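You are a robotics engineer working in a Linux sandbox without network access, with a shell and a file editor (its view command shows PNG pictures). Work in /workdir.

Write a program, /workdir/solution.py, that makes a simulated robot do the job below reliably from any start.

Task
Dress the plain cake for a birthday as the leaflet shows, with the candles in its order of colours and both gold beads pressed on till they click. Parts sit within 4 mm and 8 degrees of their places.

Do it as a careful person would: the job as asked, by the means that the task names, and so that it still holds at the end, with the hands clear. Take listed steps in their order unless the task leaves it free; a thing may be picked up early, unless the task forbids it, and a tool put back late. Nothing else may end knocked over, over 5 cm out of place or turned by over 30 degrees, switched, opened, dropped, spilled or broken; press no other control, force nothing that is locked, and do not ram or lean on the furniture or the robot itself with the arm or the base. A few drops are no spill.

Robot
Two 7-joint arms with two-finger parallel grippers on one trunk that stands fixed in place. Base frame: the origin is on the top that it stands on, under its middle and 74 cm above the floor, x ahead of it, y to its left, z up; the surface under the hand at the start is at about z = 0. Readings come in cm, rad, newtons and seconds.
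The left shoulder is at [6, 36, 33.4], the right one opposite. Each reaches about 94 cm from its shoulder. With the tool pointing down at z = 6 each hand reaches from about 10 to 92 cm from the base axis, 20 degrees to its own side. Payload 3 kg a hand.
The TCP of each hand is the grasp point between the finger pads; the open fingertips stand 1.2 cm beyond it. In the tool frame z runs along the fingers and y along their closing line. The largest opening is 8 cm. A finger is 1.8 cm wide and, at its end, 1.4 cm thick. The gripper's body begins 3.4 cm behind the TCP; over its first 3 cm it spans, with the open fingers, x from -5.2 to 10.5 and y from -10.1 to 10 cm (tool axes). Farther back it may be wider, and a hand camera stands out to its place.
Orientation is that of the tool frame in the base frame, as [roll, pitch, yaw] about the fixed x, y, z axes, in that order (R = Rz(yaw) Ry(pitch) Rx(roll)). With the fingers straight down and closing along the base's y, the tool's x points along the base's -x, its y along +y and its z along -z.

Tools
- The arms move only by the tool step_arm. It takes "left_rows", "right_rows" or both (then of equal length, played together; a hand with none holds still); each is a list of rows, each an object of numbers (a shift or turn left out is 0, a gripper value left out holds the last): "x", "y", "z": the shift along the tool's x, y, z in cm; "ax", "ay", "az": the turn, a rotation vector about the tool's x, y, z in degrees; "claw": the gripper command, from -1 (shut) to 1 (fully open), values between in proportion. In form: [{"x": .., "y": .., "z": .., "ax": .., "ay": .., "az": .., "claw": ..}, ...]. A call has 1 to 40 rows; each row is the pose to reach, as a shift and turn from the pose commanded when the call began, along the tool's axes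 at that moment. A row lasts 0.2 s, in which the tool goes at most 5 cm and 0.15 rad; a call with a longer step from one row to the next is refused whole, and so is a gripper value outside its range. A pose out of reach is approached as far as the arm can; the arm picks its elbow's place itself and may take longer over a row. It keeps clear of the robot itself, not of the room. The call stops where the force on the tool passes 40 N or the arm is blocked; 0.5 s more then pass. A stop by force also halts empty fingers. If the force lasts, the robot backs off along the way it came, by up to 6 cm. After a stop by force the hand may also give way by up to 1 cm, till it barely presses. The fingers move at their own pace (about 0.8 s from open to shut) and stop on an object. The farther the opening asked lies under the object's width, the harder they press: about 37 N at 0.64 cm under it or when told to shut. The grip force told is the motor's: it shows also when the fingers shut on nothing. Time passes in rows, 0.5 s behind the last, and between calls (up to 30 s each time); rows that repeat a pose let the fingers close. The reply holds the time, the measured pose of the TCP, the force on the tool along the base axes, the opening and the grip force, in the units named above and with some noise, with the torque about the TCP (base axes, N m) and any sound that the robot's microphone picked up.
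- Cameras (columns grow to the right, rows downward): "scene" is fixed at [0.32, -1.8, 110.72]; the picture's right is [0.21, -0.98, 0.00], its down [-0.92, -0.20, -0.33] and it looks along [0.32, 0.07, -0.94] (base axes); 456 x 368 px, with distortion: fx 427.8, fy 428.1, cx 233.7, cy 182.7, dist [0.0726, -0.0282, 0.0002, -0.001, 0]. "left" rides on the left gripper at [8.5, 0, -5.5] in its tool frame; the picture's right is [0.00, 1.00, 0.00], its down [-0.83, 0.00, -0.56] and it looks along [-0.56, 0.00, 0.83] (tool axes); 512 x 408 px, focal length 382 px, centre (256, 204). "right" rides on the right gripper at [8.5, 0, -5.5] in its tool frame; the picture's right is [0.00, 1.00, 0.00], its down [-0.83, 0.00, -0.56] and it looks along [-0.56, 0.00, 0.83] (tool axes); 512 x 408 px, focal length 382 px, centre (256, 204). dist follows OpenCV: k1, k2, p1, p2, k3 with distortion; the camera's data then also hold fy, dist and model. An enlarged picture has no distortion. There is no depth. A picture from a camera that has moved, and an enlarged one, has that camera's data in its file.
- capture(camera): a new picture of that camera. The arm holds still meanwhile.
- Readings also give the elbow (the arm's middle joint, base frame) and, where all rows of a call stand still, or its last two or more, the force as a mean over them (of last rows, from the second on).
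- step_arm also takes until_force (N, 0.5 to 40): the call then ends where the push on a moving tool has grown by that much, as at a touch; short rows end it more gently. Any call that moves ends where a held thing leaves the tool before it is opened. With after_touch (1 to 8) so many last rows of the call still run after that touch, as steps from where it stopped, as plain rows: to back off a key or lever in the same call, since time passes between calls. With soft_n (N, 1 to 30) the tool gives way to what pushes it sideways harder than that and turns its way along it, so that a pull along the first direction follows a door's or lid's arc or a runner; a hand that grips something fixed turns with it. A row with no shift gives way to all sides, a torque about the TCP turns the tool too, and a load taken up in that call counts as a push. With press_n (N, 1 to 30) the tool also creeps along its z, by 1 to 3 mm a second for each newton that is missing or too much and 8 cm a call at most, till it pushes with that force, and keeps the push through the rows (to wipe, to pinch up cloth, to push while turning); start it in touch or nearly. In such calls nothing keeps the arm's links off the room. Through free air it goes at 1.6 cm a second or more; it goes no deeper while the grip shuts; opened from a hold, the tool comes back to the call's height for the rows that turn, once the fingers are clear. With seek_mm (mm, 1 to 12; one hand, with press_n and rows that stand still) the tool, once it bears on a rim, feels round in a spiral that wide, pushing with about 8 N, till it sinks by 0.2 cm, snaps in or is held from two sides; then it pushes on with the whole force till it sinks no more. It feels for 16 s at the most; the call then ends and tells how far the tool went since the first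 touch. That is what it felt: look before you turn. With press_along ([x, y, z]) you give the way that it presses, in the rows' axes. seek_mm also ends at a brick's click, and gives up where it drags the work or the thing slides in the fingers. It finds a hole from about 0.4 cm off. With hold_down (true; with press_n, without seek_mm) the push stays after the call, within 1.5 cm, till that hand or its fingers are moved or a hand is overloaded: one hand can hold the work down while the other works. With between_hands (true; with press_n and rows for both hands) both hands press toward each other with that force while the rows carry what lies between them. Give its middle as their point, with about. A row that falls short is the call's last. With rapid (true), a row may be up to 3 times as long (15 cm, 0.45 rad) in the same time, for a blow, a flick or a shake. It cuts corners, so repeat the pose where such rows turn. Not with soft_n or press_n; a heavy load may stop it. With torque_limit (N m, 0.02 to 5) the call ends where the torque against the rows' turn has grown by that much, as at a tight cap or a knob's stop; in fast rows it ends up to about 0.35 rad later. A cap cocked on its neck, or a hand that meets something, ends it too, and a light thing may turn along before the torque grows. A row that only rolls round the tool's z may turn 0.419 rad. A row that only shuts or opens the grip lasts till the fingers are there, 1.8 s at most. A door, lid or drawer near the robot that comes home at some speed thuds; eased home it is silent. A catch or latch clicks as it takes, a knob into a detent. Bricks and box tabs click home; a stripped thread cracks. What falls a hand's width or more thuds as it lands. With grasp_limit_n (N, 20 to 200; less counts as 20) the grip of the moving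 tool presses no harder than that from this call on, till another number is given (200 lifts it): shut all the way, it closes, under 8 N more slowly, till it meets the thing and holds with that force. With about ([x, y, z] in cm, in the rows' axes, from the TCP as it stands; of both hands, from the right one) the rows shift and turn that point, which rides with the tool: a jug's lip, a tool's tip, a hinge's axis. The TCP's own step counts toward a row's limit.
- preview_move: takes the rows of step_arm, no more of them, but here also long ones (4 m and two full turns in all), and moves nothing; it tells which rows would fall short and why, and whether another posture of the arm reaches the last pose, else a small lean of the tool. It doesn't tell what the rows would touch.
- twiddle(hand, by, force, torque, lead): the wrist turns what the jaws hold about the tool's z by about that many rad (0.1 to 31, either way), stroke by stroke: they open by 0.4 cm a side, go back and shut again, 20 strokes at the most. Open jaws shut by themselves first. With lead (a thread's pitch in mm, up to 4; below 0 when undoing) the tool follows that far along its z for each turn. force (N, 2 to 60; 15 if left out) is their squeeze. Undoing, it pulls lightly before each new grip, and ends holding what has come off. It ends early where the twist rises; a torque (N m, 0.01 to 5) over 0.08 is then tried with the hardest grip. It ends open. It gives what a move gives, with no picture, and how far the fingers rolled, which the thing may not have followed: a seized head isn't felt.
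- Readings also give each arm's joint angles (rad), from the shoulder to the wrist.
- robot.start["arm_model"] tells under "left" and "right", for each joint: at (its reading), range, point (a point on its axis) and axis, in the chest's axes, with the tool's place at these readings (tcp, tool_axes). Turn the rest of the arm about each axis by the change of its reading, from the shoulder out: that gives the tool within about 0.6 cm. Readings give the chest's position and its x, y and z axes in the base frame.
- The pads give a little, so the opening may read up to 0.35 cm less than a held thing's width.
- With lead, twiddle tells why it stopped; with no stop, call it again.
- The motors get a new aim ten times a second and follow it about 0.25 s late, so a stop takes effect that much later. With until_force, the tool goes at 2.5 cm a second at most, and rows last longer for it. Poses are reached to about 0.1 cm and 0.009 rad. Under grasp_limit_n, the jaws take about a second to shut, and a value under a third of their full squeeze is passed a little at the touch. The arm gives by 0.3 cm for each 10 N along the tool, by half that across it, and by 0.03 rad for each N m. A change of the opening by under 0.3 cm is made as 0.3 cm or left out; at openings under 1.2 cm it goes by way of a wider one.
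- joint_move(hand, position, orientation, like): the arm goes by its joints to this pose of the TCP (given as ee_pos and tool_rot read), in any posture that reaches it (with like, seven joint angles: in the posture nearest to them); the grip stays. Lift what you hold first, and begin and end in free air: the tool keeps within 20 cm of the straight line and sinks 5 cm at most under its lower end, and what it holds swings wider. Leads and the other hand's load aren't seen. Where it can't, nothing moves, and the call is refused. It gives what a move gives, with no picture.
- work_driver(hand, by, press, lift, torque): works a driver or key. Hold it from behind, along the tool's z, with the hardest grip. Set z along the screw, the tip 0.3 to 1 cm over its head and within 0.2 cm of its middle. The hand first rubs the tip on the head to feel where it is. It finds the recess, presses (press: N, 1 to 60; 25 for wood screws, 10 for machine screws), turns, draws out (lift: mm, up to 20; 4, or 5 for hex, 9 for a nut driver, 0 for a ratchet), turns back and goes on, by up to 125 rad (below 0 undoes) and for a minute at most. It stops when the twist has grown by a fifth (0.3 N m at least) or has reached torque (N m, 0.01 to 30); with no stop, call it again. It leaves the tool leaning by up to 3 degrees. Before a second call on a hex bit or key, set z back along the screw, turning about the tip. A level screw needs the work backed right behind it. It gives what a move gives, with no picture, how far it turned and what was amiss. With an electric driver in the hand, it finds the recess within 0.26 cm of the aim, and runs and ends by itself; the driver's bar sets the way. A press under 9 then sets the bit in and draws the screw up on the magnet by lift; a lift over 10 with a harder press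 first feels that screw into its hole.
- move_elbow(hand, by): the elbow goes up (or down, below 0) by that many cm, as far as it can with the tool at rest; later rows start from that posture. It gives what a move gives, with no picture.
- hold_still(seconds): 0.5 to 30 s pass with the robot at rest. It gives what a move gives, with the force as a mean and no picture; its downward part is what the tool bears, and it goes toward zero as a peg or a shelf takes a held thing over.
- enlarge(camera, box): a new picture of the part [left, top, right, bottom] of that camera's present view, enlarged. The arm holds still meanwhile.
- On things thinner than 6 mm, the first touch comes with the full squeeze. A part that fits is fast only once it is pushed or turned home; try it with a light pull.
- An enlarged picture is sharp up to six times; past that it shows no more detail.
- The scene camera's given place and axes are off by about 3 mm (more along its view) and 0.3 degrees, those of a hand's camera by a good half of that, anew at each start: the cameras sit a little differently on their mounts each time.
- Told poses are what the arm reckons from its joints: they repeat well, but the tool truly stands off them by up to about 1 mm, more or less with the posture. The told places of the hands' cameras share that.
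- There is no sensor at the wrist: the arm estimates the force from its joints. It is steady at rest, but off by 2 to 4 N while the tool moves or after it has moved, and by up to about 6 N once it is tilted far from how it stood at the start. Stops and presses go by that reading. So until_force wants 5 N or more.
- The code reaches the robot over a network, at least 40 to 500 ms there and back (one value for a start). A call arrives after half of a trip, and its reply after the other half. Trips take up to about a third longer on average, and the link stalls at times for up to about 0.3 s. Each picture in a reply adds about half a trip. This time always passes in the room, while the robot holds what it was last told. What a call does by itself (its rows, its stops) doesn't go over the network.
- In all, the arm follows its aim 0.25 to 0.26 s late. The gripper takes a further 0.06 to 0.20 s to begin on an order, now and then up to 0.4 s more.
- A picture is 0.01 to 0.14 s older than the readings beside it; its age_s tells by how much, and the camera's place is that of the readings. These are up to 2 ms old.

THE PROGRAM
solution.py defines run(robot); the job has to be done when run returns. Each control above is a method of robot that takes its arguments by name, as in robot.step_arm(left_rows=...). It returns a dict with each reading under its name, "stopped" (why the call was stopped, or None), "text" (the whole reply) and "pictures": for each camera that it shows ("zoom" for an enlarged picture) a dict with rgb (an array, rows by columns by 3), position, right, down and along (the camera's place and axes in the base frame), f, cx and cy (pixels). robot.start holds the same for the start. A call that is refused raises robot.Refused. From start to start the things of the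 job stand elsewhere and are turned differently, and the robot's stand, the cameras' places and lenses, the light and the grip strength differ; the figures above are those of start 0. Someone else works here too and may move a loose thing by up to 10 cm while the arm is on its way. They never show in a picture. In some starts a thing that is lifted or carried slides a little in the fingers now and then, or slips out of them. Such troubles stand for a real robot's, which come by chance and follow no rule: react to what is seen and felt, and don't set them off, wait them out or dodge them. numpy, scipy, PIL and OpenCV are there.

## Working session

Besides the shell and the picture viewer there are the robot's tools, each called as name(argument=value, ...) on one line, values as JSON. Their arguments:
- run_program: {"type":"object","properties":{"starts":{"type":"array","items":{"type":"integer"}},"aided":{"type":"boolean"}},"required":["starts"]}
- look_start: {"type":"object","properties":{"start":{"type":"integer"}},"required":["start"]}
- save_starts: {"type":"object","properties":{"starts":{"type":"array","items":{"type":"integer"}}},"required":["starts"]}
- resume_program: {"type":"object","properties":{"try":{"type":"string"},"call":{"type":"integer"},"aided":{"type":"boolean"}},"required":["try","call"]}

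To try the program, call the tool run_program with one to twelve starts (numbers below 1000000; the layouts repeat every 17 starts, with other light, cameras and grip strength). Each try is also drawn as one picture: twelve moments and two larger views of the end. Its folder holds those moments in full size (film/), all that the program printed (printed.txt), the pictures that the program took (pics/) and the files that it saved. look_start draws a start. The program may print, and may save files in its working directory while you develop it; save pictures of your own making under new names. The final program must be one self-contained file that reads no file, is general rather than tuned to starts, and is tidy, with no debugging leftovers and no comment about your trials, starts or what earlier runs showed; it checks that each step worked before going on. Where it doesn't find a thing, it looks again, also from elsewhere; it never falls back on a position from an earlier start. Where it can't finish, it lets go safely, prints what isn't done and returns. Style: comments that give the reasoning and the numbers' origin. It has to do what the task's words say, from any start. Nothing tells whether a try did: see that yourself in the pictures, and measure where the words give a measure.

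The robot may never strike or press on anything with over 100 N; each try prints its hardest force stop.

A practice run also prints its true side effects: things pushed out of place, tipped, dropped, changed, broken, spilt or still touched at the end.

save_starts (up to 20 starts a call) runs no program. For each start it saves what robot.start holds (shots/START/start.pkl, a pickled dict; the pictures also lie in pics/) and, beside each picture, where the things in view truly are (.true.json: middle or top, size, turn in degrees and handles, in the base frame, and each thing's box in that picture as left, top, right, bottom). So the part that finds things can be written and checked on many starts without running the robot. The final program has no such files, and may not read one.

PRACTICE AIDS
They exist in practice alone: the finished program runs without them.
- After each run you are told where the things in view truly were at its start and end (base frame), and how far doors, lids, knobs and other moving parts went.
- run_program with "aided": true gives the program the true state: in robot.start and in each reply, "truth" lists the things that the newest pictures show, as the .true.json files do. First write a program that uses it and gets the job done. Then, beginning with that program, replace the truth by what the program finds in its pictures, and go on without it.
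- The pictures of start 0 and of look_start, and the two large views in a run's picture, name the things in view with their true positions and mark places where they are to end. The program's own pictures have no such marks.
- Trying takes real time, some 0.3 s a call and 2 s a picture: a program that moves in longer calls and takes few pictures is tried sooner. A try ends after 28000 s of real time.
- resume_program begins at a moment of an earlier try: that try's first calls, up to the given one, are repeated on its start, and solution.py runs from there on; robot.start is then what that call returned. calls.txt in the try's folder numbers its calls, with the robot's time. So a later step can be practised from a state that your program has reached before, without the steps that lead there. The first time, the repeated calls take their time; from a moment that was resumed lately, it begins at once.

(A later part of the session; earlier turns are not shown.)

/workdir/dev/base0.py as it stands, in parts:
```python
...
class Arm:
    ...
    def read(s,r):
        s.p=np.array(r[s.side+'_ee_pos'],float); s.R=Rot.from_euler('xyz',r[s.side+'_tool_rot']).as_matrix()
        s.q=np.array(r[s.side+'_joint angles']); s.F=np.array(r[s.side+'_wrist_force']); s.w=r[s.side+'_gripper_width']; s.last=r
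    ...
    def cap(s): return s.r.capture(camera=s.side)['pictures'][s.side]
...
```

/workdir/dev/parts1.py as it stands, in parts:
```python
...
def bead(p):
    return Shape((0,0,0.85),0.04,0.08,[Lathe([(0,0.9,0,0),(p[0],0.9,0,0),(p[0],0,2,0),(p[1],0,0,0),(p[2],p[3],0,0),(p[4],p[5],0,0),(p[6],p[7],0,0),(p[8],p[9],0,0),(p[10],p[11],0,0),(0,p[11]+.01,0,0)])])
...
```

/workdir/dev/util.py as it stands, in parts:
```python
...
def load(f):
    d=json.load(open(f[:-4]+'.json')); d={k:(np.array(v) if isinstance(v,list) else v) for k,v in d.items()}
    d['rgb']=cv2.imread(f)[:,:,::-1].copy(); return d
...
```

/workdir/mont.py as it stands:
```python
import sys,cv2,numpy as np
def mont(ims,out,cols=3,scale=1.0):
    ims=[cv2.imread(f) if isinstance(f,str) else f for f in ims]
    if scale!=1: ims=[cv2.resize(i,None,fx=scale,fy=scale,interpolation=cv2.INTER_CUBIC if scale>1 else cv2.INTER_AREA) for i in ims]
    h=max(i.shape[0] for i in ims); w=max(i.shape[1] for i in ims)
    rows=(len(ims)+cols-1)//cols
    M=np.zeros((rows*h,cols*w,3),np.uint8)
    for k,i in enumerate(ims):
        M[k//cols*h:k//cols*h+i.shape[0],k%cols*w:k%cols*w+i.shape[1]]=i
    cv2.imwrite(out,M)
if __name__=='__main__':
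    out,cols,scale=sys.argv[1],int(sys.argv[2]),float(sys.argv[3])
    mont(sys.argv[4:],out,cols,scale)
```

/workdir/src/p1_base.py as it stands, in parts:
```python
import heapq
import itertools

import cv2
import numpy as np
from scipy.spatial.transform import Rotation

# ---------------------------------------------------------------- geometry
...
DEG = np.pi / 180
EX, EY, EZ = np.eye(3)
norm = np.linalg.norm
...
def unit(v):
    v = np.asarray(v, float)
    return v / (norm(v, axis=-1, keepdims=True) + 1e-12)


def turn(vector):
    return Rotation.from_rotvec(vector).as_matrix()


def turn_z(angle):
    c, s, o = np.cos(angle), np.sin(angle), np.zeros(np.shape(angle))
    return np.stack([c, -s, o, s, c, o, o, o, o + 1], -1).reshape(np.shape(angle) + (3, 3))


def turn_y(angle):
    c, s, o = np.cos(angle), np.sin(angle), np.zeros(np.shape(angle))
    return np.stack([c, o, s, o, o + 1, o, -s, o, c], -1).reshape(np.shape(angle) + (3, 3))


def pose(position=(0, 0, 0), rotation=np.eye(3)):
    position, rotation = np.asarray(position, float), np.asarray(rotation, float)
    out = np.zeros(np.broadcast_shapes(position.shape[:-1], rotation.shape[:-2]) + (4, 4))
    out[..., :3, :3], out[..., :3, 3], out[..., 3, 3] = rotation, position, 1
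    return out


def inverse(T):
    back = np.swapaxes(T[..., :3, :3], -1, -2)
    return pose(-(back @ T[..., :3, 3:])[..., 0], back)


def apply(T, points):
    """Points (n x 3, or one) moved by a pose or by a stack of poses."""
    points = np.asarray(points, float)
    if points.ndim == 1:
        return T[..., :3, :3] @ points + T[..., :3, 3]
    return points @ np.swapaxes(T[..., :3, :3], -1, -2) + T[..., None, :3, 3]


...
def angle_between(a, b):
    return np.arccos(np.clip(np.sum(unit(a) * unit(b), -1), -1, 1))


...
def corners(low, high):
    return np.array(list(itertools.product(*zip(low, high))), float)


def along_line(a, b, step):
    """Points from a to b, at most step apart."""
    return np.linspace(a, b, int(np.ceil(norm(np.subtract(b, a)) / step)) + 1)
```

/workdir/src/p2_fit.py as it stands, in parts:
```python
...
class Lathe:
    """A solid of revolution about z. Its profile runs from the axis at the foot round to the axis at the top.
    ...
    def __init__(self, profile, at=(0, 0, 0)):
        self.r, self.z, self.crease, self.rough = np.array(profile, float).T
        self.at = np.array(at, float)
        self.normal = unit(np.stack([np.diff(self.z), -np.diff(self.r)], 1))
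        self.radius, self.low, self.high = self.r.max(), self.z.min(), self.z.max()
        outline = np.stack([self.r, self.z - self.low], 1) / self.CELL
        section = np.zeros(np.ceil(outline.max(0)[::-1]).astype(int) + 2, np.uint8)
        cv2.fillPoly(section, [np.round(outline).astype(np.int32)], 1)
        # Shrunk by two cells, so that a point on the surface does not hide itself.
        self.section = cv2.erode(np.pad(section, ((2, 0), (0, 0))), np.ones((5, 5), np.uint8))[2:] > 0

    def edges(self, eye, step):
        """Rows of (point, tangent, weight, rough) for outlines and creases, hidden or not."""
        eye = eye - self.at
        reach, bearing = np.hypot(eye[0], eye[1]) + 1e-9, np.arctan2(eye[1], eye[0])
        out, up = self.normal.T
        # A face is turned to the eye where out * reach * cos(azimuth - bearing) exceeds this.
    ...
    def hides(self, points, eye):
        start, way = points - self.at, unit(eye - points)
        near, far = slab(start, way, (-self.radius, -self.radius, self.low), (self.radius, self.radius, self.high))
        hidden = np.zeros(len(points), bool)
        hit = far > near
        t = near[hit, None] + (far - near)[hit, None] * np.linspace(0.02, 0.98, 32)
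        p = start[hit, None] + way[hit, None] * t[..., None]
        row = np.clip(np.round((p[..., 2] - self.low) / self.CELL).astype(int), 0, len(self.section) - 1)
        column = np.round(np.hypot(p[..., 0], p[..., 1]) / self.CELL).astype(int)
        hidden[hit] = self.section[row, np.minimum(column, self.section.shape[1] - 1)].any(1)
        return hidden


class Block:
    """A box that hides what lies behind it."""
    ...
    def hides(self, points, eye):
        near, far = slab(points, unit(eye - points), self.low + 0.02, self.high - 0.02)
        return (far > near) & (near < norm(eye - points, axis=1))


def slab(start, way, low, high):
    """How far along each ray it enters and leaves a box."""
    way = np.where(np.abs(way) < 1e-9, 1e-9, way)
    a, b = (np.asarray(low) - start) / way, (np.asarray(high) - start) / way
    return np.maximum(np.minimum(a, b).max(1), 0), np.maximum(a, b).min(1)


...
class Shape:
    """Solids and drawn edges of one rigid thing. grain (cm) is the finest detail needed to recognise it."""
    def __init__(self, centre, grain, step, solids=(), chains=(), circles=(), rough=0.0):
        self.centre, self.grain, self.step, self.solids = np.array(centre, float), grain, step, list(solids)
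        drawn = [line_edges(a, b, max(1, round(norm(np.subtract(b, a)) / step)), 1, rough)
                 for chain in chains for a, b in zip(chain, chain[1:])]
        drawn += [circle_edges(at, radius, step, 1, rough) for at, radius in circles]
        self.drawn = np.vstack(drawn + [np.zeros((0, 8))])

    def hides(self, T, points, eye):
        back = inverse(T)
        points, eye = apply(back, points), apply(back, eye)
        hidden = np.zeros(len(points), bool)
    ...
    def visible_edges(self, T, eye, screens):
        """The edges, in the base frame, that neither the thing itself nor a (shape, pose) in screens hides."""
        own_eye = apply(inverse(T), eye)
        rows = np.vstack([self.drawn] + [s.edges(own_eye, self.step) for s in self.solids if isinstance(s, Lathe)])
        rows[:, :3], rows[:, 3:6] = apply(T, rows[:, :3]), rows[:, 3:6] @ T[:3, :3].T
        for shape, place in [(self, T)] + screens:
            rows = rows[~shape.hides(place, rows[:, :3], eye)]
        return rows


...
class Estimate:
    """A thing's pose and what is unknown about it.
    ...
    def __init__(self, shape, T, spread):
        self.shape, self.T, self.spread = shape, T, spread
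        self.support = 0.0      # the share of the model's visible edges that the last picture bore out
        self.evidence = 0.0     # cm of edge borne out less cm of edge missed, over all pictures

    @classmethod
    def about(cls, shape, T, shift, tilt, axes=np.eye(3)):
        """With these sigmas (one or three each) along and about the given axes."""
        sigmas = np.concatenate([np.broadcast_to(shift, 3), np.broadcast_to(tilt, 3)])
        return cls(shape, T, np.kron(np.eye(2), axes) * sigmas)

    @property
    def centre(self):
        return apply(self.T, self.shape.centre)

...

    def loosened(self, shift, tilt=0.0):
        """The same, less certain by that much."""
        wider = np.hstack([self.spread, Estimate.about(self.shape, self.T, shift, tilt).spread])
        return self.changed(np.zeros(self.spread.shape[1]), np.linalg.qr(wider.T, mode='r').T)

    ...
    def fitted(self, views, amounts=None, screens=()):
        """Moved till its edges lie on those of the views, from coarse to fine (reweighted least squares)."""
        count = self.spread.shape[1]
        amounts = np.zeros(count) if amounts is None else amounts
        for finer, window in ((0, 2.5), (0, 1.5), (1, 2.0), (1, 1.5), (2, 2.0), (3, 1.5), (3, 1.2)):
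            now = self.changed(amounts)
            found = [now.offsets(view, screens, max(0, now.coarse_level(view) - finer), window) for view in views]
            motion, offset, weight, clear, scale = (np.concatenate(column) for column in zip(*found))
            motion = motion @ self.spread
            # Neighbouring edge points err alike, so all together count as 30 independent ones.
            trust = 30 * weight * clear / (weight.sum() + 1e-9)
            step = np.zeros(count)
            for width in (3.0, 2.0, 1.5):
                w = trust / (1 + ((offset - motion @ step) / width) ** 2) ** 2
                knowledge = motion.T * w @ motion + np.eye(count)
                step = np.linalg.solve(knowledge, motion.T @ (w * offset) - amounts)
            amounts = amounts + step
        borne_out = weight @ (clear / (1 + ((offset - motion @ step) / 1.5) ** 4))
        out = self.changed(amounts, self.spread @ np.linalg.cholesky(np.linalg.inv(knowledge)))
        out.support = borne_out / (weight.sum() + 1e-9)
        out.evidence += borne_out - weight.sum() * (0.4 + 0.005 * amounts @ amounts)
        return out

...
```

View /workdir/v/b.png

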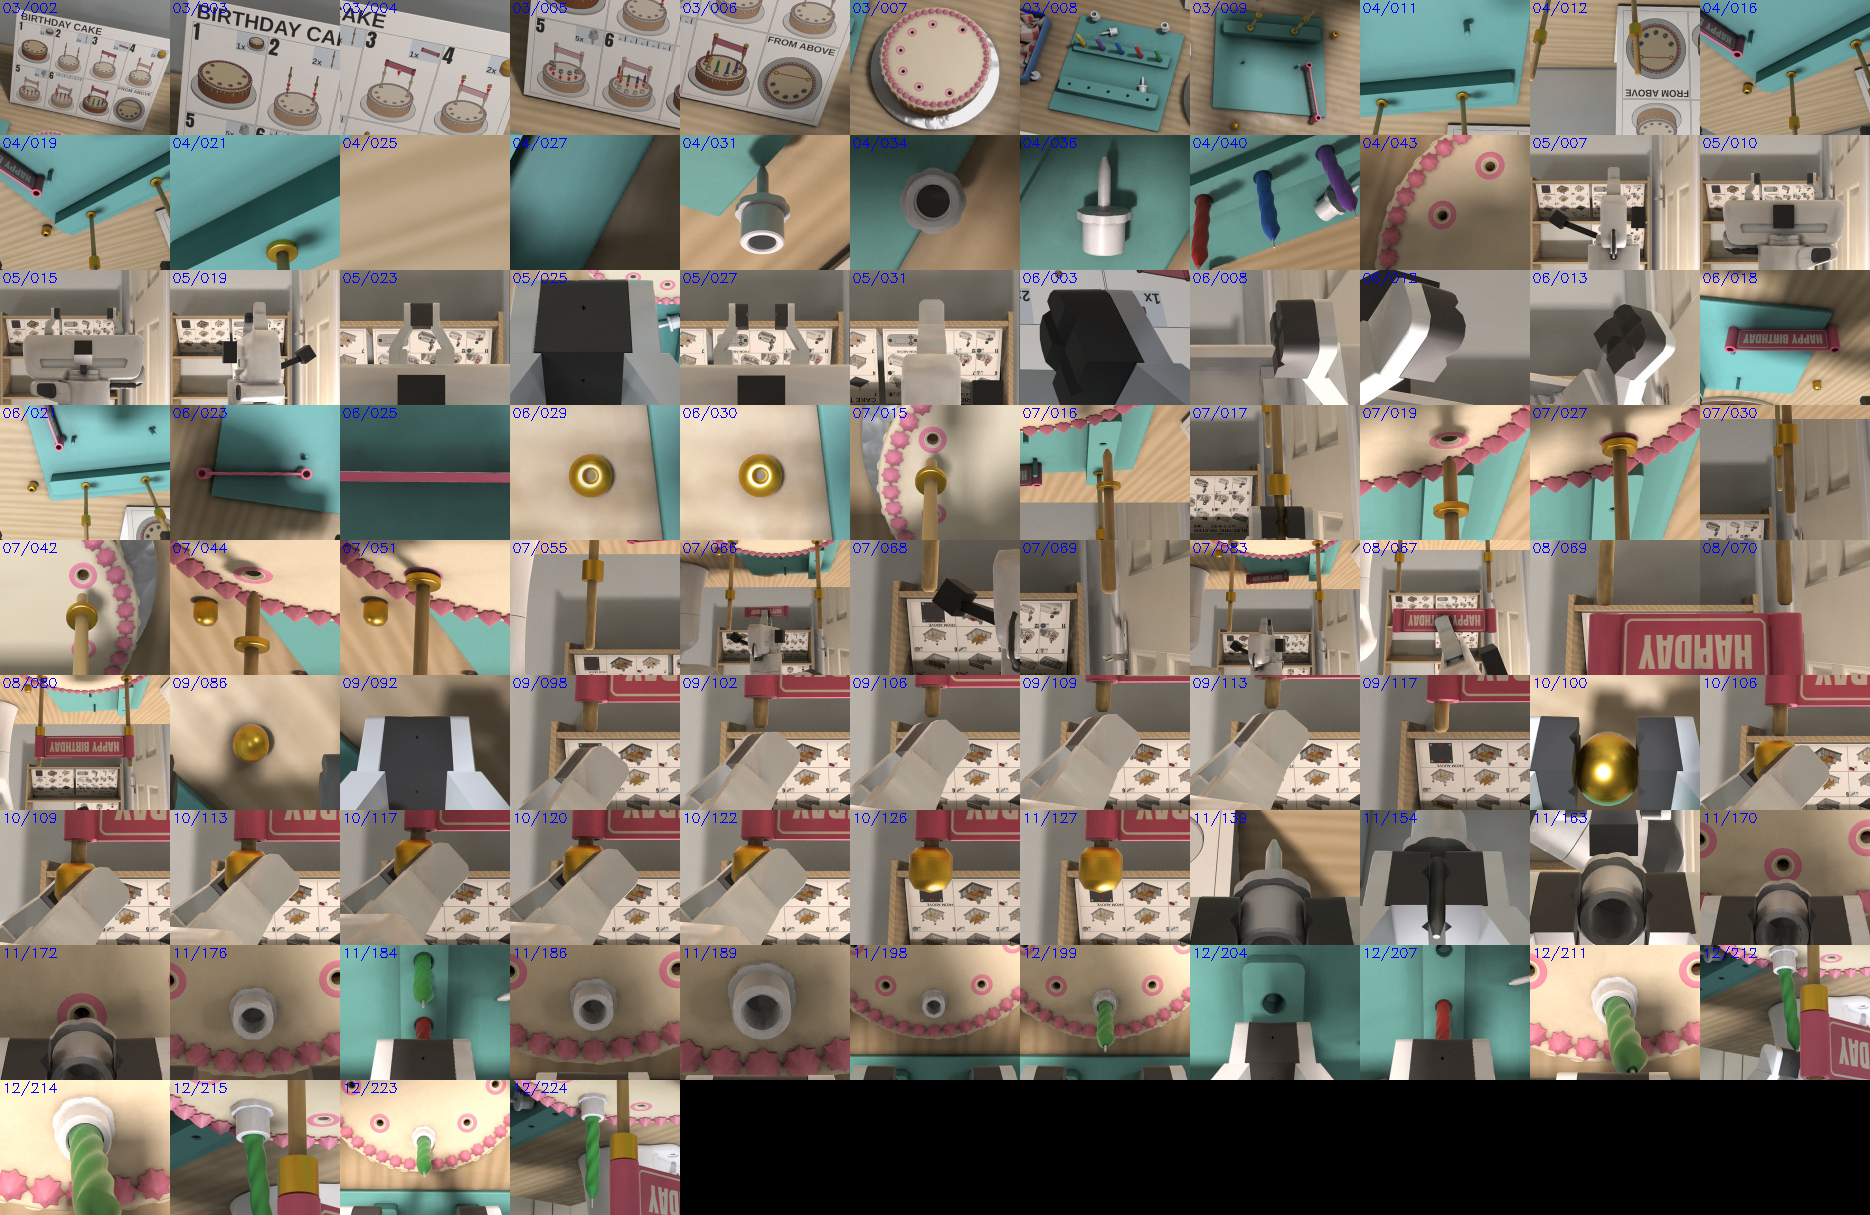

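```bash
cd /workdir && python3 - <<'E'
s=open('src/p2_fit.py').read()
s=s.replace('''        self.radius, self.low, self.high = self.r.max(), self.z.min(), self.z.max()
        outline = np.stack([self.r, self.z - self.low], 1) / self.CELL
''','''        self.low = np.array([-self.r.max(), -self.r.max(), self.z.min()]) + at
        self.high = np.array([self.r.max(), self.r.max(), self.z.max()]) + at
        outline = np.stack([self.r, self.z - self.z.min()], 1) / self.CELL
''')
s=s.replace('''        start, way = points - self.at, unit(eye - points)
        near, far = slab(start, way, (-self.radius, -self.radius, self.low), (self.radius, self.radius, self.high))
''','''        way = unit(eye - points)
        near, far = slab(points, way, self.low, self.high)
''')
s=s.replace('''        p = start[hit, None] + way[hit, None] * t[..., None]
        row = np.clip(np.round((p[..., 2] - self.low) / self.CELL).astype(int), 0, len(self.section) - 1)
''','''        p = points[hit, None] + way[hit, None] * t[..., None] - self.at
        row = np.clip(np.round((p[..., 2] - self.z.min()) / self.CELL).astype(int), 0, len(self.section) - 1)
''')
s=s.replace('''        self.section = cv2.erode(np.pad(section, ((2, 0), (0, 0))), np.ones((5, 5), np.uint8))[2:] > 0
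''','''        self.section = cv2.erode(np.pad(section, ((2, 0), (0, 0))), np.ones((5, 5), np.uint8))[2:] > 0

    def radius_at(self, heights):
        """The outer radius at these heights, 0 beyond the ends."""
        share = (np.asarray(heights)[..., None] - self.z[:-1]) / (np.diff(self.z) + 1e-9)
        return np.where((share >= 0) & (share <= 1), self.r[:-1] + share * np.diff(self.r), 0).max(-1)
''')
s=s.replace('''        self.drawn = np.vstack(drawn + [np.zeros((0, 8))])
''','''        self.drawn = np.vstack(drawn + [np.zeros((0, 8))])
        extremes = np.vstack([self.drawn[:, :3]] + [corners(solid.low, solid.high) for solid in self.solids])
        self.box = corners(extremes.min(0), extremes.max(0))
        self.reach = norm(extremes - self.centre, axis=1).max()
''')
s=s.replace('''        for shape, place in [(self, T)] + screens:
            rows = rows[~shape.hides(place, rows[:, :3], eye)]
        return rows
''','''        sight = unit(apply(T, self.centre) - eye)
        for shape, place in [(self, T)] + screens:
            if norm(np.cross(apply(place, shape.centre) - eye, sight)) < shape.reach + self.reach:
                rows = rows[~shape.hides(place, rows[:, :3], eye)]
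        return rows
''')
s=s.replace('''    def about(cls, shape, T, shift, tilt, axes=np.eye(3)):
        """With these sigmas (one or three each) along and about the given axes."""
        sigmas = np.concatenate([np.broadcast_to(shift, 3), np.broadcast_to(tilt, 3)])
        return cls(shape, T, np.kron(np.eye(2), axes) * sigmas)
''','''    def about(cls, shape, T, shift, tilt, pivot=None):
        """With these sigmas (one or three each) along the frame's axes and about them, through the pivot."""
        spread = np.diag(np.concatenate([np.broadcast_to(shift, 3), np.broadcast_to(tilt, 3)]))
        if pivot is not None:
            spread[:3, 3:] = np.cross(spread[3:, 3:], apply(T, shape.centre) - pivot).T
        return cls(shape, T, spread)
''')
s=s.replace('''    def loosened(self''','''    def moved(self, by):
        out = Estimate(self.shape, by @ self.T, np.kron(np.eye(2), by[:3, :3]) @ self.spread)
        out.support, out.evidence = self.support, self.evidence
        return out

    def favoured(self, evidence):
        self.evidence = evidence
        return self

    def loosened(self''')
s=s.replace('''        self.evidence = 0.0     # cm of edge borne out less cm of edge missed, over all pictures
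''','''        self.evidence = 0.0     # cm of edge borne out less cm of edge missed, over all pictures
        self.exposed = 0.0      # cm of edge that the last picture should have shown
''')
s=s.replace('''        out.support = borne_out / (weight.sum() + 1e-9)
''','''        out.support, out.exposed = borne_out / (weight.sum() + 1e-9), weight.sum()
''')
open('src/p2_fit.py','w').write(s)
s=open('src/p1_base.py').read()
s=s.replace('''import heapq
import itertools
''','''import functools
import heapq
import itertools
from typing import NamedTuple
''').replace('''from scipy.spatial.transform import Rotation
''','''from scipy.optimize import linear_sum_assignment
from scipy.spatial.transform import Rotation
''')
open('src/p1_base.py','w').write(s)
E
cat > src/p3_body.py <<'E'
# ---------------------------------------------------------------- the robot's body
# The links and ranges are those of robot.start["arm_model"], written for the right arm with all joints at zero.
# The left arm is the same with its four rolling joints counted the other way round.

SHOULDER = {'left': np.array([6, 36, 33.39]), 'right': np.array([6, -36, 33.39])}
SENSE = {'left': np.array([-1, 1, -1, 1, -1, 1, -1]), 'right': np.ones(7)}
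UPPER_ARM, FOREARM, WRIST = np.array([[8.25, 0, 31.6], [-8.25, 0, 38.4], [-8.8, 0, 20.7]])
# Joint 4 stops short of the stretched arm, and joints 3 and 5 short of postures that twist the arm into itself.
LOWEST, HIGHEST = np.array([[-2.862, -1.728, -1.5, 0.6, -2.4, -0.576, -3.648],
                            [2.862, 1.728, 1.5, 3.037, 2.4, 3.124, 2.077]])
# Balls (x, y, z, radius) that enclose the three links, each from its first joint.
LINK_BALLS = [np.array(balls, float) for balls in (
    [(0, 0, 19, 7), (4, 0, 27, 7.5)],
    [(0, 0, 0, 9), (-8.25, 0, 10, 7), (-8.25, 0, 19, 7), (-8.25, 0, 28, 7.5)],
    [(0, 5, 0, 7), (0, -5, 0, 7), (-8.8, 0, -1, 6), (-8.8, 0, 5, 5.5)])]

# The hand as boxes in the tool frame, mirrored in y: lowest corner, highest corner, whether it moves with the
# finger (then y counts from the pad), and the margin kept round it, which grows with the distance from the TCP.
HAND = np.array([
    (-0.9, 0, -0.9, 0.9, 1.45, 1.2, 1, 0),          # fingertip, with the pad as its inner face
    (-1.05, 0.75, -3.5, 1.05, 2.65, -0.6, 1, 0.1),  # finger
    (-2.4, 0, -5, 2.4, 10.2, -3.4, 0, 0.3),         # body, in three slices
    (-2.8, 0, -7, 2.8, 10.2, -5, 0, 0.3),
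    (-3.2, 0, -10.5, 3.2, 10.2, -7, 0, 0.3),
    (-5.2, 0, -7.9, -3.1, 1.65, -4.3, 0, 0.2),      # box on its back
    (2.4, 0, -10, 8, 1.2, -5.5, 0, 0.4),            # camera's stalk
    (7.4, 0, -8.2, 10.7, 1.3, -4.6, 0, 0.4),        # camera
    (-4.6, 0, -17, 4.6, 9.5, -10.5, 0, 0.8)])       # last link
PAD_LOW, PAD_HIGH = HAND[0, [0, 2]], HAND[0, [3, 5]]

# The hand's camera as told (x right, y down, z ahead), and the slope of half its picture's height.
CAMERA_LEAN = np.arctan2(0.5625, 0.8268)
MOUNT = pose((8.51, 0, -5.555), turn_y(-CAMERA_LEAN) @ turn_z(np.pi / 2))
HALF_VIEW = np.array([256, 204]) / 382


def tool_rotation(yaw, pitch):
    """Fingers down, closing line level. At yaw 0 the camera is on the robot's side; pitch lowers the camera."""
    return turn_z(yaw) @ turn_y(np.pi - np.asarray(pitch))


def hand_outline():
    """Points along the edges of the hand's boxes: rows of x, y, z, the finger's side (or 0) and the margin."""
    rows = []
    for box in HAND:
        ends = corners(box[:3] if box[6] else box[:3] - EY * box[4], box[3:6])
        lines = [along_line(a, b, 0.7 if box[6] else 2.2) for a, b in itertools.combinations(ends, 2)
                 if np.count_nonzero(a != b) == 1]
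        points = np.unique(np.vstack(lines), axis=0)
        rows += [[x, y * side, z, box[6] * side, box[7]] for x, y, z in points for side in (1, -1)[:1 + int(box[6])]]
    return np.array(rows, np.float32)


HAND_OUTLINE = hand_outline()
FINGERTIPS = HAND_OUTLINE[:, 4] == 0


def hand_boxes(opening):
    boxes = []
    for box in HAND:
        if box[6]:
            low, high = box[:3] + EY * opening / 2, box[3:6] + EY * opening / 2
            boxes += [(low, high), (low - EY * (low[1] + high[1]), high - EY * (low[1] + high[1]))]
        else:
            boxes.append((box[:3] - EY * box[4], box[3:6]))
    return boxes


def room_to_hand(points, openings, boxes=HAND):
    """How far points (... x n x 3, in the tool frame) are from the hand and its margins."""
    x, y, z = np.moveaxis(points, -1, 0)
    room = np.full(x.shape, np.inf, x.dtype)
    for box in boxes.astype(x.dtype):
        gaps = (np.maximum(np.maximum(box[i] - v, v - box[i + 3]), 0)
                for i, v in enumerate((x, np.abs(y) - box[6] * openings / 2, z)))
        room = np.minimum(room, np.sqrt(sum(gap * gap for gap in gaps)) - box[7])
    return room


def moved_balls(T, balls):
    centres = apply(T, balls[:, :3])
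    return np.concatenate([centres, np.broadcast_to(balls[:, 3:], centres.shape[:-1] + (1,))], -1)


def forward(side, joints):
    """The tool's poses and the balls round the arm at these joint angles."""
    q = np.moveaxis(joints * SENSE[side], -1, 0)
    upper = pose(SHOULDER[side], turn_z(q[0]) @ turn_y(q[1]) @ turn_z(q[2]))
    fore = upper @ pose(UPPER_ARM, turn_y(q[3]))
    wrist = fore @ pose(FOREARM, turn_z(q[4]) @ turn_y(q[5]))
    balls = np.concatenate([moved_balls(T, b) for T, b in zip((upper, fore, wrist), LINK_BALLS)], -2)
    return wrist @ pose(WRIST, turn_z(q[6])), balls


def postures(side, tools, count):
    """For each tool pose, joint angles that reach it and their costs (inf where there are none).

    The arm has one joint to spare, so the last one is stepped through count values and the rest follow in closed form.
    """
    q7 = np.linspace(LOWEST[6], HIGHEST[6], count) * SENSE[side][6]
    R6 = tools[..., None, :3, :3] @ turn_z(-q7)
    to_wrist = tools[..., None, :3, 3] - R6 @ WRIST - SHOULDER[side]
    seen = np.einsum('...ij,...i->...j', R6, to_wrist)
    a, b, span = norm(UPPER_ARM), norm(FOREARM), norm(to_wrist, axis=-1)
    with np.errstate(invalid='ignore'):
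        q4 = np.arccos((span ** 2 - a * a - b * b) / (2 * a * b)) + np.arcsin(8.25 / a) + np.arcsin(8.25 / b)
        folded = turn_y(-q4) @ UPPER_ARM + FOREARM
        roll = np.arcsin(-seen[..., 1] / folded[..., 0])
    found = []
    for q5 in (roll, np.copysign(np.pi, roll) - roll):
        q6 = np.arctan2(folded[..., 0] * np.cos(q5), folded[..., 2]) - np.arctan2(seen[..., 0], seen[..., 2])
        R3 = R6 @ turn_y(-q6) @ turn_z(-q5) @ turn_y(-q4)
        way = np.where(R3[..., 2, 0] < 0, 1, -1)
        q1, q3 = (np.arctan2(way * y, way * x) for y, x in ((R3[..., 1, 2], R3[..., 0, 2]),
                                                            (R3[..., 2, 1], -R3[..., 2, 0])))
        q2 = way * np.arccos(np.clip(R3[..., 2, 2], -1, 1))
        q = np.stack([q1, q2, q3, q4, q5, (q6 + 1.8) % (2 * np.pi) - 1.8, q7 + 0 * q1], -1) * SENSE[side]
        spare = np.minimum(q - LOWEST, HIGHEST - q)
        # Far from the stops, little twisted, the elbow high and the wrist well off the shoulder.
        cost = (0.06 / np.maximum(spare, 0.01)).sum(-1) + 0.08 * (q1 ** 2 + q3 ** 2 + q5 ** 2)
        cost += 0.02 * (a - R3[..., 2, :] @ UPPER_ARM) + 0.1 * np.maximum(28 - span, 0)
        found.append((q, np.where((spare > 0.08).all(-1) & (span > 22), cost, np.inf)))
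    return np.concatenate([q for q, _ in found], -2), np.concatenate([cost for _, cost in found], -1)


def posture_costs(side, tools):
    """The cost of the best posture for each tool pose; nearly equal poses are worked out once."""
    keys = np.round(tools[:, :3].reshape(-1, 12) / np.tile([0.05, 0.05, 0.05, 3], 3))
    _, first, index = np.unique(keys, axis=0, return_index=True, return_inverse=True)
    return postures(side, tools[first], 48)[1].min(-1)[index.ravel()]


def posture_near(side, tool, joints):
    """The posture for a tool pose that lies nearest to these joint angles, or None."""
    q, cost = postures(side, tool, 300)
    q, cost = q[np.isfinite(cost)], cost[np.isfinite(cost)]
    return q[np.argmin(norm(q - joints, axis=1) + 0.1 * cost)] if len(q) else None


class Prism:
    """A box with rounded upright edges; with the full radius, a cylinder."""

    def __init__(self, T, low, high, radius=0.0):
        self.middle = T @ pose(np.add(low, high) / 2)
        self.back = inverse(self.middle).astype(np.float32)
        self.half, self.radius = np.subtract(high, low).astype(np.float32) / 2, radius
        ends = apply(T, corners(low, high))
        self.low, self.high = ends.min(0), ends.max(0)

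    def distance(self, points):
        beyond = np.abs(points @ self.back[:3, :3].T + self.back[:3, 3]) - self.half
        beside = np.hypot(*np.maximum(beyond[:, :2].T + self.radius, 0)) - self.radius
        return np.hypot(np.maximum(beside, 0), np.maximum(beyond[:, 2], 0))


class World:
    """What is in the way: the table (z = 0), prisms and balls. Rooms are told up to a cap."""

    def __init__(self, prisms=(), balls=()):
        self.prisms, self.balls = list(prisms), np.reshape(balls, (-1, 4))

    def __add__(self, other):
        return World(self.prisms + other.prisms, np.vstack([self.balls, other.balls]))

    def room_to_prisms(self, points, cap):
        flat = points.reshape(-1, 3)
        room, low, high = np.minimum(flat[:, 2], cap), flat.min(0) - cap, flat.max(0) + cap
        for prism in self.prisms:
            if (prism.low < high).all() and (prism.high > low).all():
                near = np.flatnonzero(flat[:, 2] < prism.high[2] + cap)
                room[near] = np.minimum(room[near], prism.distance(flat[near]))
        return room.reshape(points.shape[:-1])

    def room(self, points, cap):
        """How far points are from everything."""
        to_balls = norm(points[..., None, :] - self.balls[:, :3], axis=-1) - self.balls[:, 3]
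        return np.minimum(self.room_to_prisms(points, cap), to_balls.min(-1, initial=cap))

    def ball_room(self, balls, cap):
        return (self.room(balls[..., :3], cap + balls[..., 3].max()) - balls[..., 3]).min(-1)

    def hand_room(self, tools, openings, cap):
        """For each tool pose: the room between fingertips and surfaces, and that everywhere else."""
        tools, rooms = tools.astype(np.float32), np.zeros((2, len(tools)))
        openings = np.broadcast_to(openings, len(tools)).astype(np.float32)[:, None]
        heights = tools[:, 2, :3] @ HAND_OUTLINE[:, :3].T + tools[:, 2, 3:]
        heights += tools[:, 2, 1:2] * openings / 2 * HAND_OUTLINE[:, 3]
        above = np.flatnonzero(heights.min(1) > 0)
        for i in np.array_split(above, len(above) // 200 + 1) if len(above) else ():
            points = apply(tools[i], HAND_OUTLINE[:, :3])
            points += (tools[i, :3, 1] * openings[i] / 2)[:, None] * HAND_OUTLINE[:, 3:4]
            room = self.room_to_prisms(points, cap + 1) - HAND_OUTLINE[:, 4]
            gaps = np.maximum(points.min((0, 1)) - self.balls[:, :3], self.balls[:, :3] - points.max((0, 1)))
            balls = self.balls[gaps.max(1) < self.balls[:, 3] + cap + 1].astype(np.float32)
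            to_balls = room_to_hand(apply(inverse(tools[i]).astype(np.float32), balls[:, :3]), openings[i])
            rooms[0, i] = room[:, FINGERTIPS].min(1)
            rooms[1, i] = np.minimum(room[:, ~FINGERTIPS].min(1), (to_balls - balls[:, 3]).min(1, initial=cap))
        return np.minimum(rooms, cap)

    def in_sight(self, eye, point, beyond):
        """Whether the line from the eye is free up to that far before the point."""
        return self.room(along_line(point + unit(eye - point) * beyond, eye, 0.5), 1).min() > 0.2


def hand_world(tool, opening):
    return World([Prism(tool, low, high) for low, high in hand_boxes(opening)])


E
cat > src/p4_parts.py <<'E'
# ---------------------------------------------------------------- the things of the job
# All sizes are measured from the things. Each has z up and its origin under its middle, as it is to stand.

# Colours as (log red / green, log green / blue), which light and shade leave nearly unchanged.
TINTS = {'white': (0, 0), 'gold': (0.25, 0.9), 'pink': (0.45, -0.15), 'teal': (-0.45, 0.03), 'wood': (0.13, 0.21),
         'red': (0.85, 0.07), 'yellow': (0.16, 0.97), 'green': (-0.75, 0.55), 'blue': (-0.57, -0.54),
         'purple': (0.31, -0.65)}
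CANDLE_COLOURS = ('red', 'yellow', 'green', 'blue', 'purple')


def rectangle(x0, x1, y0, y1, z):
    return [(x0, y0, z), (x1, y0, z), (x1, y1, z), (x0, y1, z), (x0, y0, z)]


POLE_PROFILE = [
    (0, 0, 0, 0), (0.1, 0, 0.5, 0), (0.3, 0.6, 0, 0), (0.3, 2.3, 0.3, 0), (0.75, 2.3, 0.6, 0), (0.75, 2.6, 0.6, 0),
    (0.3, 2.6, 0.3, 0), (0.3, 9.5, 0.3, 0), (0.65, 9.5, 0.6, 0), (0.65, 10.8, 0.6, 0), (0.3, 10.8, 0.3, 0),
    (0.3, 14.88, 0.3, 0), (0.18, 15, 0.5, 0), (0, 15, 0, 0)]
SLEEVE_PROFILE = [(0.36, 0, 1, 0), (0.65, 0, 0.7, 0), (0.65, 3, 0.7, 0), (0.36, 3, 1, 0), (0.36, 0, 1, 0)]
BEAD_PROFILE = [
    (0, 0.9, 0, 0), (0.325, 0.9, 0, 0), (0.325, 0, 2, 0), (0.586, 0, 0, 0), (0.8, 0.25, 0, 0), (0.84, 0.77, 0, 0),
    (0.83, 1.19, 0, 0), (0.61, 1.55, 0, 0), (0.2, 1.69, 0, 0), (0, 1.7, 0, 0)]
HOLDER_PROFILE = [
    (0, 0, 0, 0), (0.075, 0, 0.5, 0), (0.24, 0.55, 0, 0), (0.24, 2.11, 0.4, 0), (0.93, 2.11, 0, 0.03),
    (1.03, 2.11, 0.6, 0.03), (1.03, 2.41, 0.6, 0.03), (0.93, 2.41, 0, 0), (0.82, 2.41, 0.4, 0), (0.82, 3.7, 0.7, 0),
    (0.52, 3.7, 1, 0), (0.52, 2.6, 0, 0), (0, 2.6, 0, 0)]
CANDLE_PROFILE = [
    (0, 0, 0, 0), (0.4, 0, 0.5, 0.02), (0.47, 0.1, 0, 0.03), (0.47, 5.8, 0, 0.02), (0.1, 6.5, 0, 0),
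    (0.06, 6.5, 0, 0), (0.06, 7.2, 0, 0), (0, 7.2, 0, 0)]

# The cake's y points from the arc of holders to the banner. The holders' holes run from left to right.
CAKE_TOP = 7.5
POLE_HOLES = [(-6, 3.6), (6, 3.6)]
HOLDER_HOLES = [(6.2 * np.sin(a * DEG), -6.2 * np.cos(a * DEG)) for a in (-74, -37, 0, 37, 74)]
CAKE_RINGS = [((x, y, 7.52), r) for x, y in POLE_HOLES + HOLDER_HOLES for r in (0.83, 0.52)]
CAKE = Shape((0, 0, CAKE_TOP), 0.08, 0.15, circles=CAKE_RINGS)
CAKE_BULK = Shape((0, 0, 3.75), 1, 1, [Lathe([(0, 0, 0, 0), (9.2, 0, 0, 0), (9.2, 7.5, 0, 0), (0, 7.5, 0, 0)])])
# The piped rosettes round its rim.
RIM_RADIUS = 8.55
ROSETTES = np.array([(RIM_RADIUS * np.cos(a), RIM_RADIUS * np.sin(a), 7.7, 0.7) for a in np.arange(0, 360, 5) * DEG])

# The leaflet's sheet, from the middle of its lower edge: A3, with the frames of eight panels, leaning back.
LEAFLET = Shape((0, 15, 0), 0.3, 0.5, rough=0.04, chains=[
    rectangle(-21, 21, 0, 29.7, 0), rectangle(-20, 20, 0.75, 26.75, 0), [(-20, 13.7, 0), (20, 13.7, 0)],
    *([(x, 0.75, 0), (x, 26.75, 0)] for x in (-10, 0, 10))])
LEAFLET_LEAN = 60 * DEG
# The middles of the five candles, from left to right, in its picture of the finished cake.
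DRAWN_CANDLES = np.array([(2.64, 7.9, 0), (3.16, 6.9, 0), (4.4, 6.5, 0), (5.92, 6.5, 0), (7.12, 7.1, 0)])


class Grip(NamedTuple):
    """A way to hold a part, or a stack of them."""
    held: np.ndarray        # the part's pose in the tool frame
    width: np.ndarray       # the opening that the part leaves
    opening: np.ndarray     # the opening to come and go with
    cost: np.ndarray

    def at(self, index):
        return Grip(*(field[index] for field in self))

    @property
    def lengthwise(self):
        return np.abs(self.held[..., 1, 2]) > 0.7


def side_grips(half_thickness, low, high, opening):
    """Grips across a part, between two heights of it, with its axis at any angle in the plane of the pads.

    The pads have to lie on a good length of that stretch, and keep 1.5 mm off anything thicker beside it.
    """
    middle = (low + high) / 2
    half = float(half_thickness(0.0, middle))
    plane = np.stack(np.meshgrid(np.arange(-3, 3.01, 0.1), np.arange(-4, 4, 0.05)), -1).reshape(-1, 2)
    bulges = plane[half_thickness(plane[:, 0], plane[:, 1] + middle) > half + 0.03]
    stretch = np.outer(np.arange(low, high, 0.04) - middle, (0, 1))
    offsets = np.stack(np.meshgrid(np.arange(-9, 10) * 0.1, np.arange(-3, 19) * 0.1), -1).reshape(-1, 1, 2)
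    for angle in np.arange(0, 360, 10) * DEG:
        R = turn_y(angle)[::2, ::2]
        near, line = bulges @ R.T + offsets, stretch @ R.T + offsets
        fouled = ((np.abs(near[..., 0]) < PAD_HIGH[0] + 0.15) & (near[..., 1] < PAD_HIGH[1] + 0.15)).any(1)
        inset = np.minimum(line - PAD_LOW, PAD_HIGH - line).min(2)
        length, inset = 0.04 * (inset > 0.1).sum(1), inset.max(1)
        costs = 0.6 / np.clip(length, 0.1, 1.6) + 0.2 / np.clip(inset, 0.1, 0.8) + 0.05 * np.abs(offsets[:, 0, 0])
        costs[fouled | (length < 0.45) | (inset < 0.3)] = np.inf
        # The best offset and some unlike it, since the table or a neighbour may forbid the best.
        for _ in range(8):
            best = np.argmin(costs)
            if np.isfinite(costs[best]):
                x, z = offsets[best, 0]
                yield Grip(pose((x, 0, z), turn_y(angle)) @ pose(-EZ * middle), 2 * half, opening, costs[best])
            costs[norm(offsets[:, 0] - offsets[best, 0], axis=1) < 0.28] = np.inf


def end_grips(points, length, leans, tilts):
    """Grips on both ends of a part that lies, for where the fingers find no room at its sides."""
    for point, lean, tilt, depth in itertools.product(points, leans, tilts, (0.5, 0.7, 0.85)):
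        rotation = turn_y(lean * DEG) @ turn(EX * tilt * DEG)
        yield Grip(pose(EZ * depth, rotation) @ pose(-np.array(point)), length, length + 0.9, 1 + depth)


def lathe_balls(lathe):
    heights = along_line(lathe.low[2], lathe.high[2], 0.4)
    radii = lathe.radius_at(heights[:, None] + np.linspace(-0.2, 0.2, 9)).max(1)
    heights = np.clip(heights, lathe.low[2] + 0.7 * radii, lathe.high[2] - 0.7 * radii)
    return np.column_stack([np.outer(heights, EZ) + lathe.at, radii])


class Kind:
    """A sort of round part.

    rests are the tilts (degrees) at which it stays put when loose, the handiest first, and leans those at which
    it may be propped; stretches are the (lowest, highest) heights to grip it at; the part goes entry cm deep
    into or over what takes it; squeeze is in N.
    """
    spins = pose(rotation=turn_z(np.arange(0, 360, 10) * DEG))
    round = True

    def __init__(self, name, colours, shape, rests, leans, stretches, opening, entry, squeeze=25):
        self.name, self.colours, self.shape, self.stretches = name, colours, shape, stretches
        self.rests, self.leans, self.opening, self.entry, self.squeeze = rests, leans, opening, entry, squeeze
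        self.balls = self.make_balls()

    def make_balls(self):
        return lathe_balls(self.shape.solids[0])

    def make_grips(self):
        def half_thickness(aside, height):
            return np.sqrt(np.maximum(self.shape.solids[0].radius_at(height) ** 2 - aside ** 2, 0))
        grips = [grip for stretch in self.stretches for grip in side_grips(half_thickness, *stretch, self.opening)]
        if self is HOLDER:
            grips += end_grips([self.shape.centre], 3.7, (-20, 0, 20, 40), (-100, -90, -80, 80, 90, 100))
        return grips

    @functools.cached_property
    def grips(self):
        """All grips in which the part keeps off the gripper's body."""
        grips = Grip(*map(np.array, zip(*self.make_grips())))
        room = room_to_hand(apply(grips.held, self.balls[:, :3]), 0, HAND[2:]) - self.balls[:, 3]
        return grips.at(room.min(1) > 0.2)

    def resting(self, place, azimuth, tilt):
        """The pose with its centre over a place and its lowest point on it, tilted toward an azimuth."""
        R = turn_z(azimuth) @ (turn_y(tilt) if self.round else turn(EX * tilt))
        solid = self.shape.solids[0]
        drop = (solid.r * np.sin(tilt) - (solid.z - self.shape.centre[2]) * np.cos(tilt)).max()
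        return pose(place + EZ * drop - R @ self.shape.centre, R)

    def squared(self, T):
        """A round part's pose, spun about its axis so that its y is level."""
        if not self.round:
            return T
        return pose(T[:3, 3], turn_z(np.arctan2(T[1, 2], T[0, 2])) @ turn_y(angle_between(T[:3, 2], EZ)))


class BannerKind(Kind):
    """Two sleeves, 12 cm apart along x, and a web between them."""
    spins = pose(rotation=turn_z(np.array([0, np.pi])))
    round = False

    def make_balls(self):
        web = [(x, 0, z, 0.25) for x in np.linspace(-5, 5, 15) for z in (0.3, 1.5, 2.7)]
        return np.vstack([lathe_balls(sleeve) for sleeve in self.shape.solids[:2]] + [web])

    def make_grips(self):
        def half_thickness(aside, height):
            return 0.15 + 0 * (aside + height)
        grips = [grip for stretch in self.stretches for grip in side_grips(half_thickness, *stretch, self.opening)
                 if abs(grip.held[2, 2]) > 0.7]
        # Lying flat, it is taken by a sleeve's ends: the web would buckle if squeezed edge to edge.
        return grips + list(end_grips([(-6.3, 0, 1.5), (6.3, 0, 1.5)], 3, range(0, 360, 15), (-90, 90)))


POLE = Kind('pole', ['gold'], Shape((0, 0, 7.5), 0.08, 0.2, [Lathe(POLE_PROFILE)]),
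            rests=[90], leans=[80, 100], stretches=[(11.8, 14.8), (5, 8)], opening=2.4, entry=2.3)
BANNER = BannerKind('banner', ['pink'], Shape(
    (0, 0, 1.5), 0.1, 0.2, [Lathe(SLEEVE_PROFILE, (x, 0, 0)) for x in (-6, 6)] + [
        Block((-5.4, -0.15, 0.1), (5.4, 0.15, 2.9))],
    chains=[[(-5.35, y, z), (5.35, y, z)] for y in (-0.15, 0.15) for z in (0.1, 2.9)]),
    rests=[0, 90], leans=[15, 75], stretches=[(1.3, 2.9), (0.1, 1.7)], opening=1.8, entry=4.2)
# The squeeze has to pass the 25 N that a push fit may take on to the bead.
BEAD = Kind('bead', ['gold'], Shape((0, 0, 0.85), 0.04, 0.08, [Lathe(BEAD_PROFILE)]),
            rests=[0, 88, 124, 180], leans=[], stretches=[(0.3, 1.2)], opening=2.6, entry=0.85, squeeze=37)
HOLDER = Kind('holder', ['white'], Shape((0, 0, 1.85), 0.07, 0.12, [Lathe(HOLDER_PROFILE)]),
              rests=[100, 180], leans=[0, 25, 50, 75, 125, 150], stretches=[(2.45, 3.7), (0.55, 2.1)], opening=2.9,
              entry=2.11)
CANDLE = Kind('candle', CANDLE_COLOURS, Shape((0, 0, 3.6), 0.1, 0.15, [Lathe(CANDLE_PROFILE)]),
              rests=[90], leans=[70, 110], stretches=[(3.6, 5.8), (0.3, 2.5)], opening=2.1, entry=1.1)


class Board:
    """One of the two boards that the parts come on: its racks (their middles in y) and what stands in them."""
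    PLATE = (-12.5, -12, 0), (12.5, 12, 0.8)

    def __init__(self, racks, kind, slots, holes=(), pegs=()):
        self.kind, self.slots = kind, np.array(slots, float)
        self.racks = [((-11, y - 1.5, 0.8), (11, y + 1.5, 3.2)) for y in racks]
        self.pegs = np.reshape([(x, y, z, 0.35) for x, y in pegs for z in (1, 1.5, 2)], (-1, 4))
        blocks = [Block(*rack) for rack in self.racks]
        outlines = [rectangle(low[0], high[0], low[1], high[1], high[2]) for low, high in [self.PLATE] + self.racks]
        self.shape = Shape((0, 0, 0.8), 0.25, 0.4, blocks, outlines, [((x, y, 3.2), 0.33) for x, y in holes])


BOARDS = (Board([7], POLE, [(x, 7, 0.9) for x in (-5, 5)], pegs=[(-6, -1), (6, -1)]),
          Board([4, -6], CANDLE, [(4.4 * k, 4, 0.8) for k in range(-2, 3)], [(4.4 * k, -6) for k in range(-2, 3)]))


E
cat > /tmp/t.py <<'E'
exec(open('/workdir/dev/lib.py').read())
print(MOUNT, len(HAND_OUTLINE), tool_rotation(0.3,0.2)-turn_z(.3)@turn_y(-.2)@np.diag([-1,1,-1]))
for k in (POLE,BANNER,BEAD,HOLDER,CANDLE):
    t=time.time(); g=k.grips; print(k.name,len(g.cost),len(k.balls),'%.2f s'%(time.time()-t),g.cost.min(),np.unique(g.width), k.shape.reach)
s=pickle.load(open('shots/0/start.pkl','rb'))
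for side in ('left','right'):
    T,b=forward(side,np.array(s[side+'_joint angles'])); print(T[:3,3],s[side+'_ee_pos'],b[2])
    t=time.time(); q,c=postures(side,T,300); i=np.argmin(c); print(q[i],c[i],np.abs(forward(side,q[np.isfinite(c)])[0]-T).max(),time.time()-t)
print(s.keys()); print(s['left_ee_pos'],s['left_tool_rot'],s['pictures']['left'].keys())
E
python3 /tmp/t.py
```

```text
[[ 0.    -0.827 -0.562  8.51 ]
 [ 1.     0.     0.     0.   ]
 [ 0.    -0.562  0.827 -5.555]
 [ 0.     0.     0.     1.   ]] 448 [[ 0.  0.  0.]
 [ 0.  0.  0.]
 [-0.  0.  0.]]
pole 296 39 0.17 s 0.625 [0.6] 7.574628703771558
banner 362 63 0.08 s 0.625 [0.3 3. ] 6.847992406537847
bead 288 6 0.03 s 0.9021739130434782 [1.677] 1.460719001040241
holder 450 11 0.21 s 0.71875 [0.48 1.64 3.7 ] 2.3546337294789605
candle 426 19 0.11 s 0.625 [0.94] 3.660846896552764
[49.689 24.434 32.68 ] [49.69, 24.45, 32.71] [ 4.979 35.104 66.021  9.   ]
[ 0.178 -0.28   0.078  2.389  0.023  1.033  0.239] 0.2971357072579823 4.973799150320701e-14 0.0013737678527832031
[ 54.335 -22.606  32.798] [54.34, -22.54, 32.87] [  9.821 -34.538  65.792   9.   ]
[ 0.153 -0.131  0.113  2.231  0.019  1.042  0.258] 0.280789243632884 9.947598300641403e-14 0.00086212158203125
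dict_keys(['stopped', 'text', 'time', 'left_ee_pos', 'left_tool_rot', 'left_wrist_force', 'left_moment', 'left_gripper_width', 'left_grasp_force', 'left_joint angles', 'left_elbow', 'right_ee_pos', 'right_tool_rot', 'right_wrist_force', 'right_moment', 'right_gripper_width', 'right_grasp_force', 'right_joint angles', 'right_elbow', 'chest position', 'chest axes', 'pictures', 'arm_model'])
[49.69, 24.45, 32.71] [3.14, 0.0, -3.141] dict_keys(['position', 'right', 'down', 'along', 'f', 'cx', 'cy', 'age_s', 'rgb'])
```

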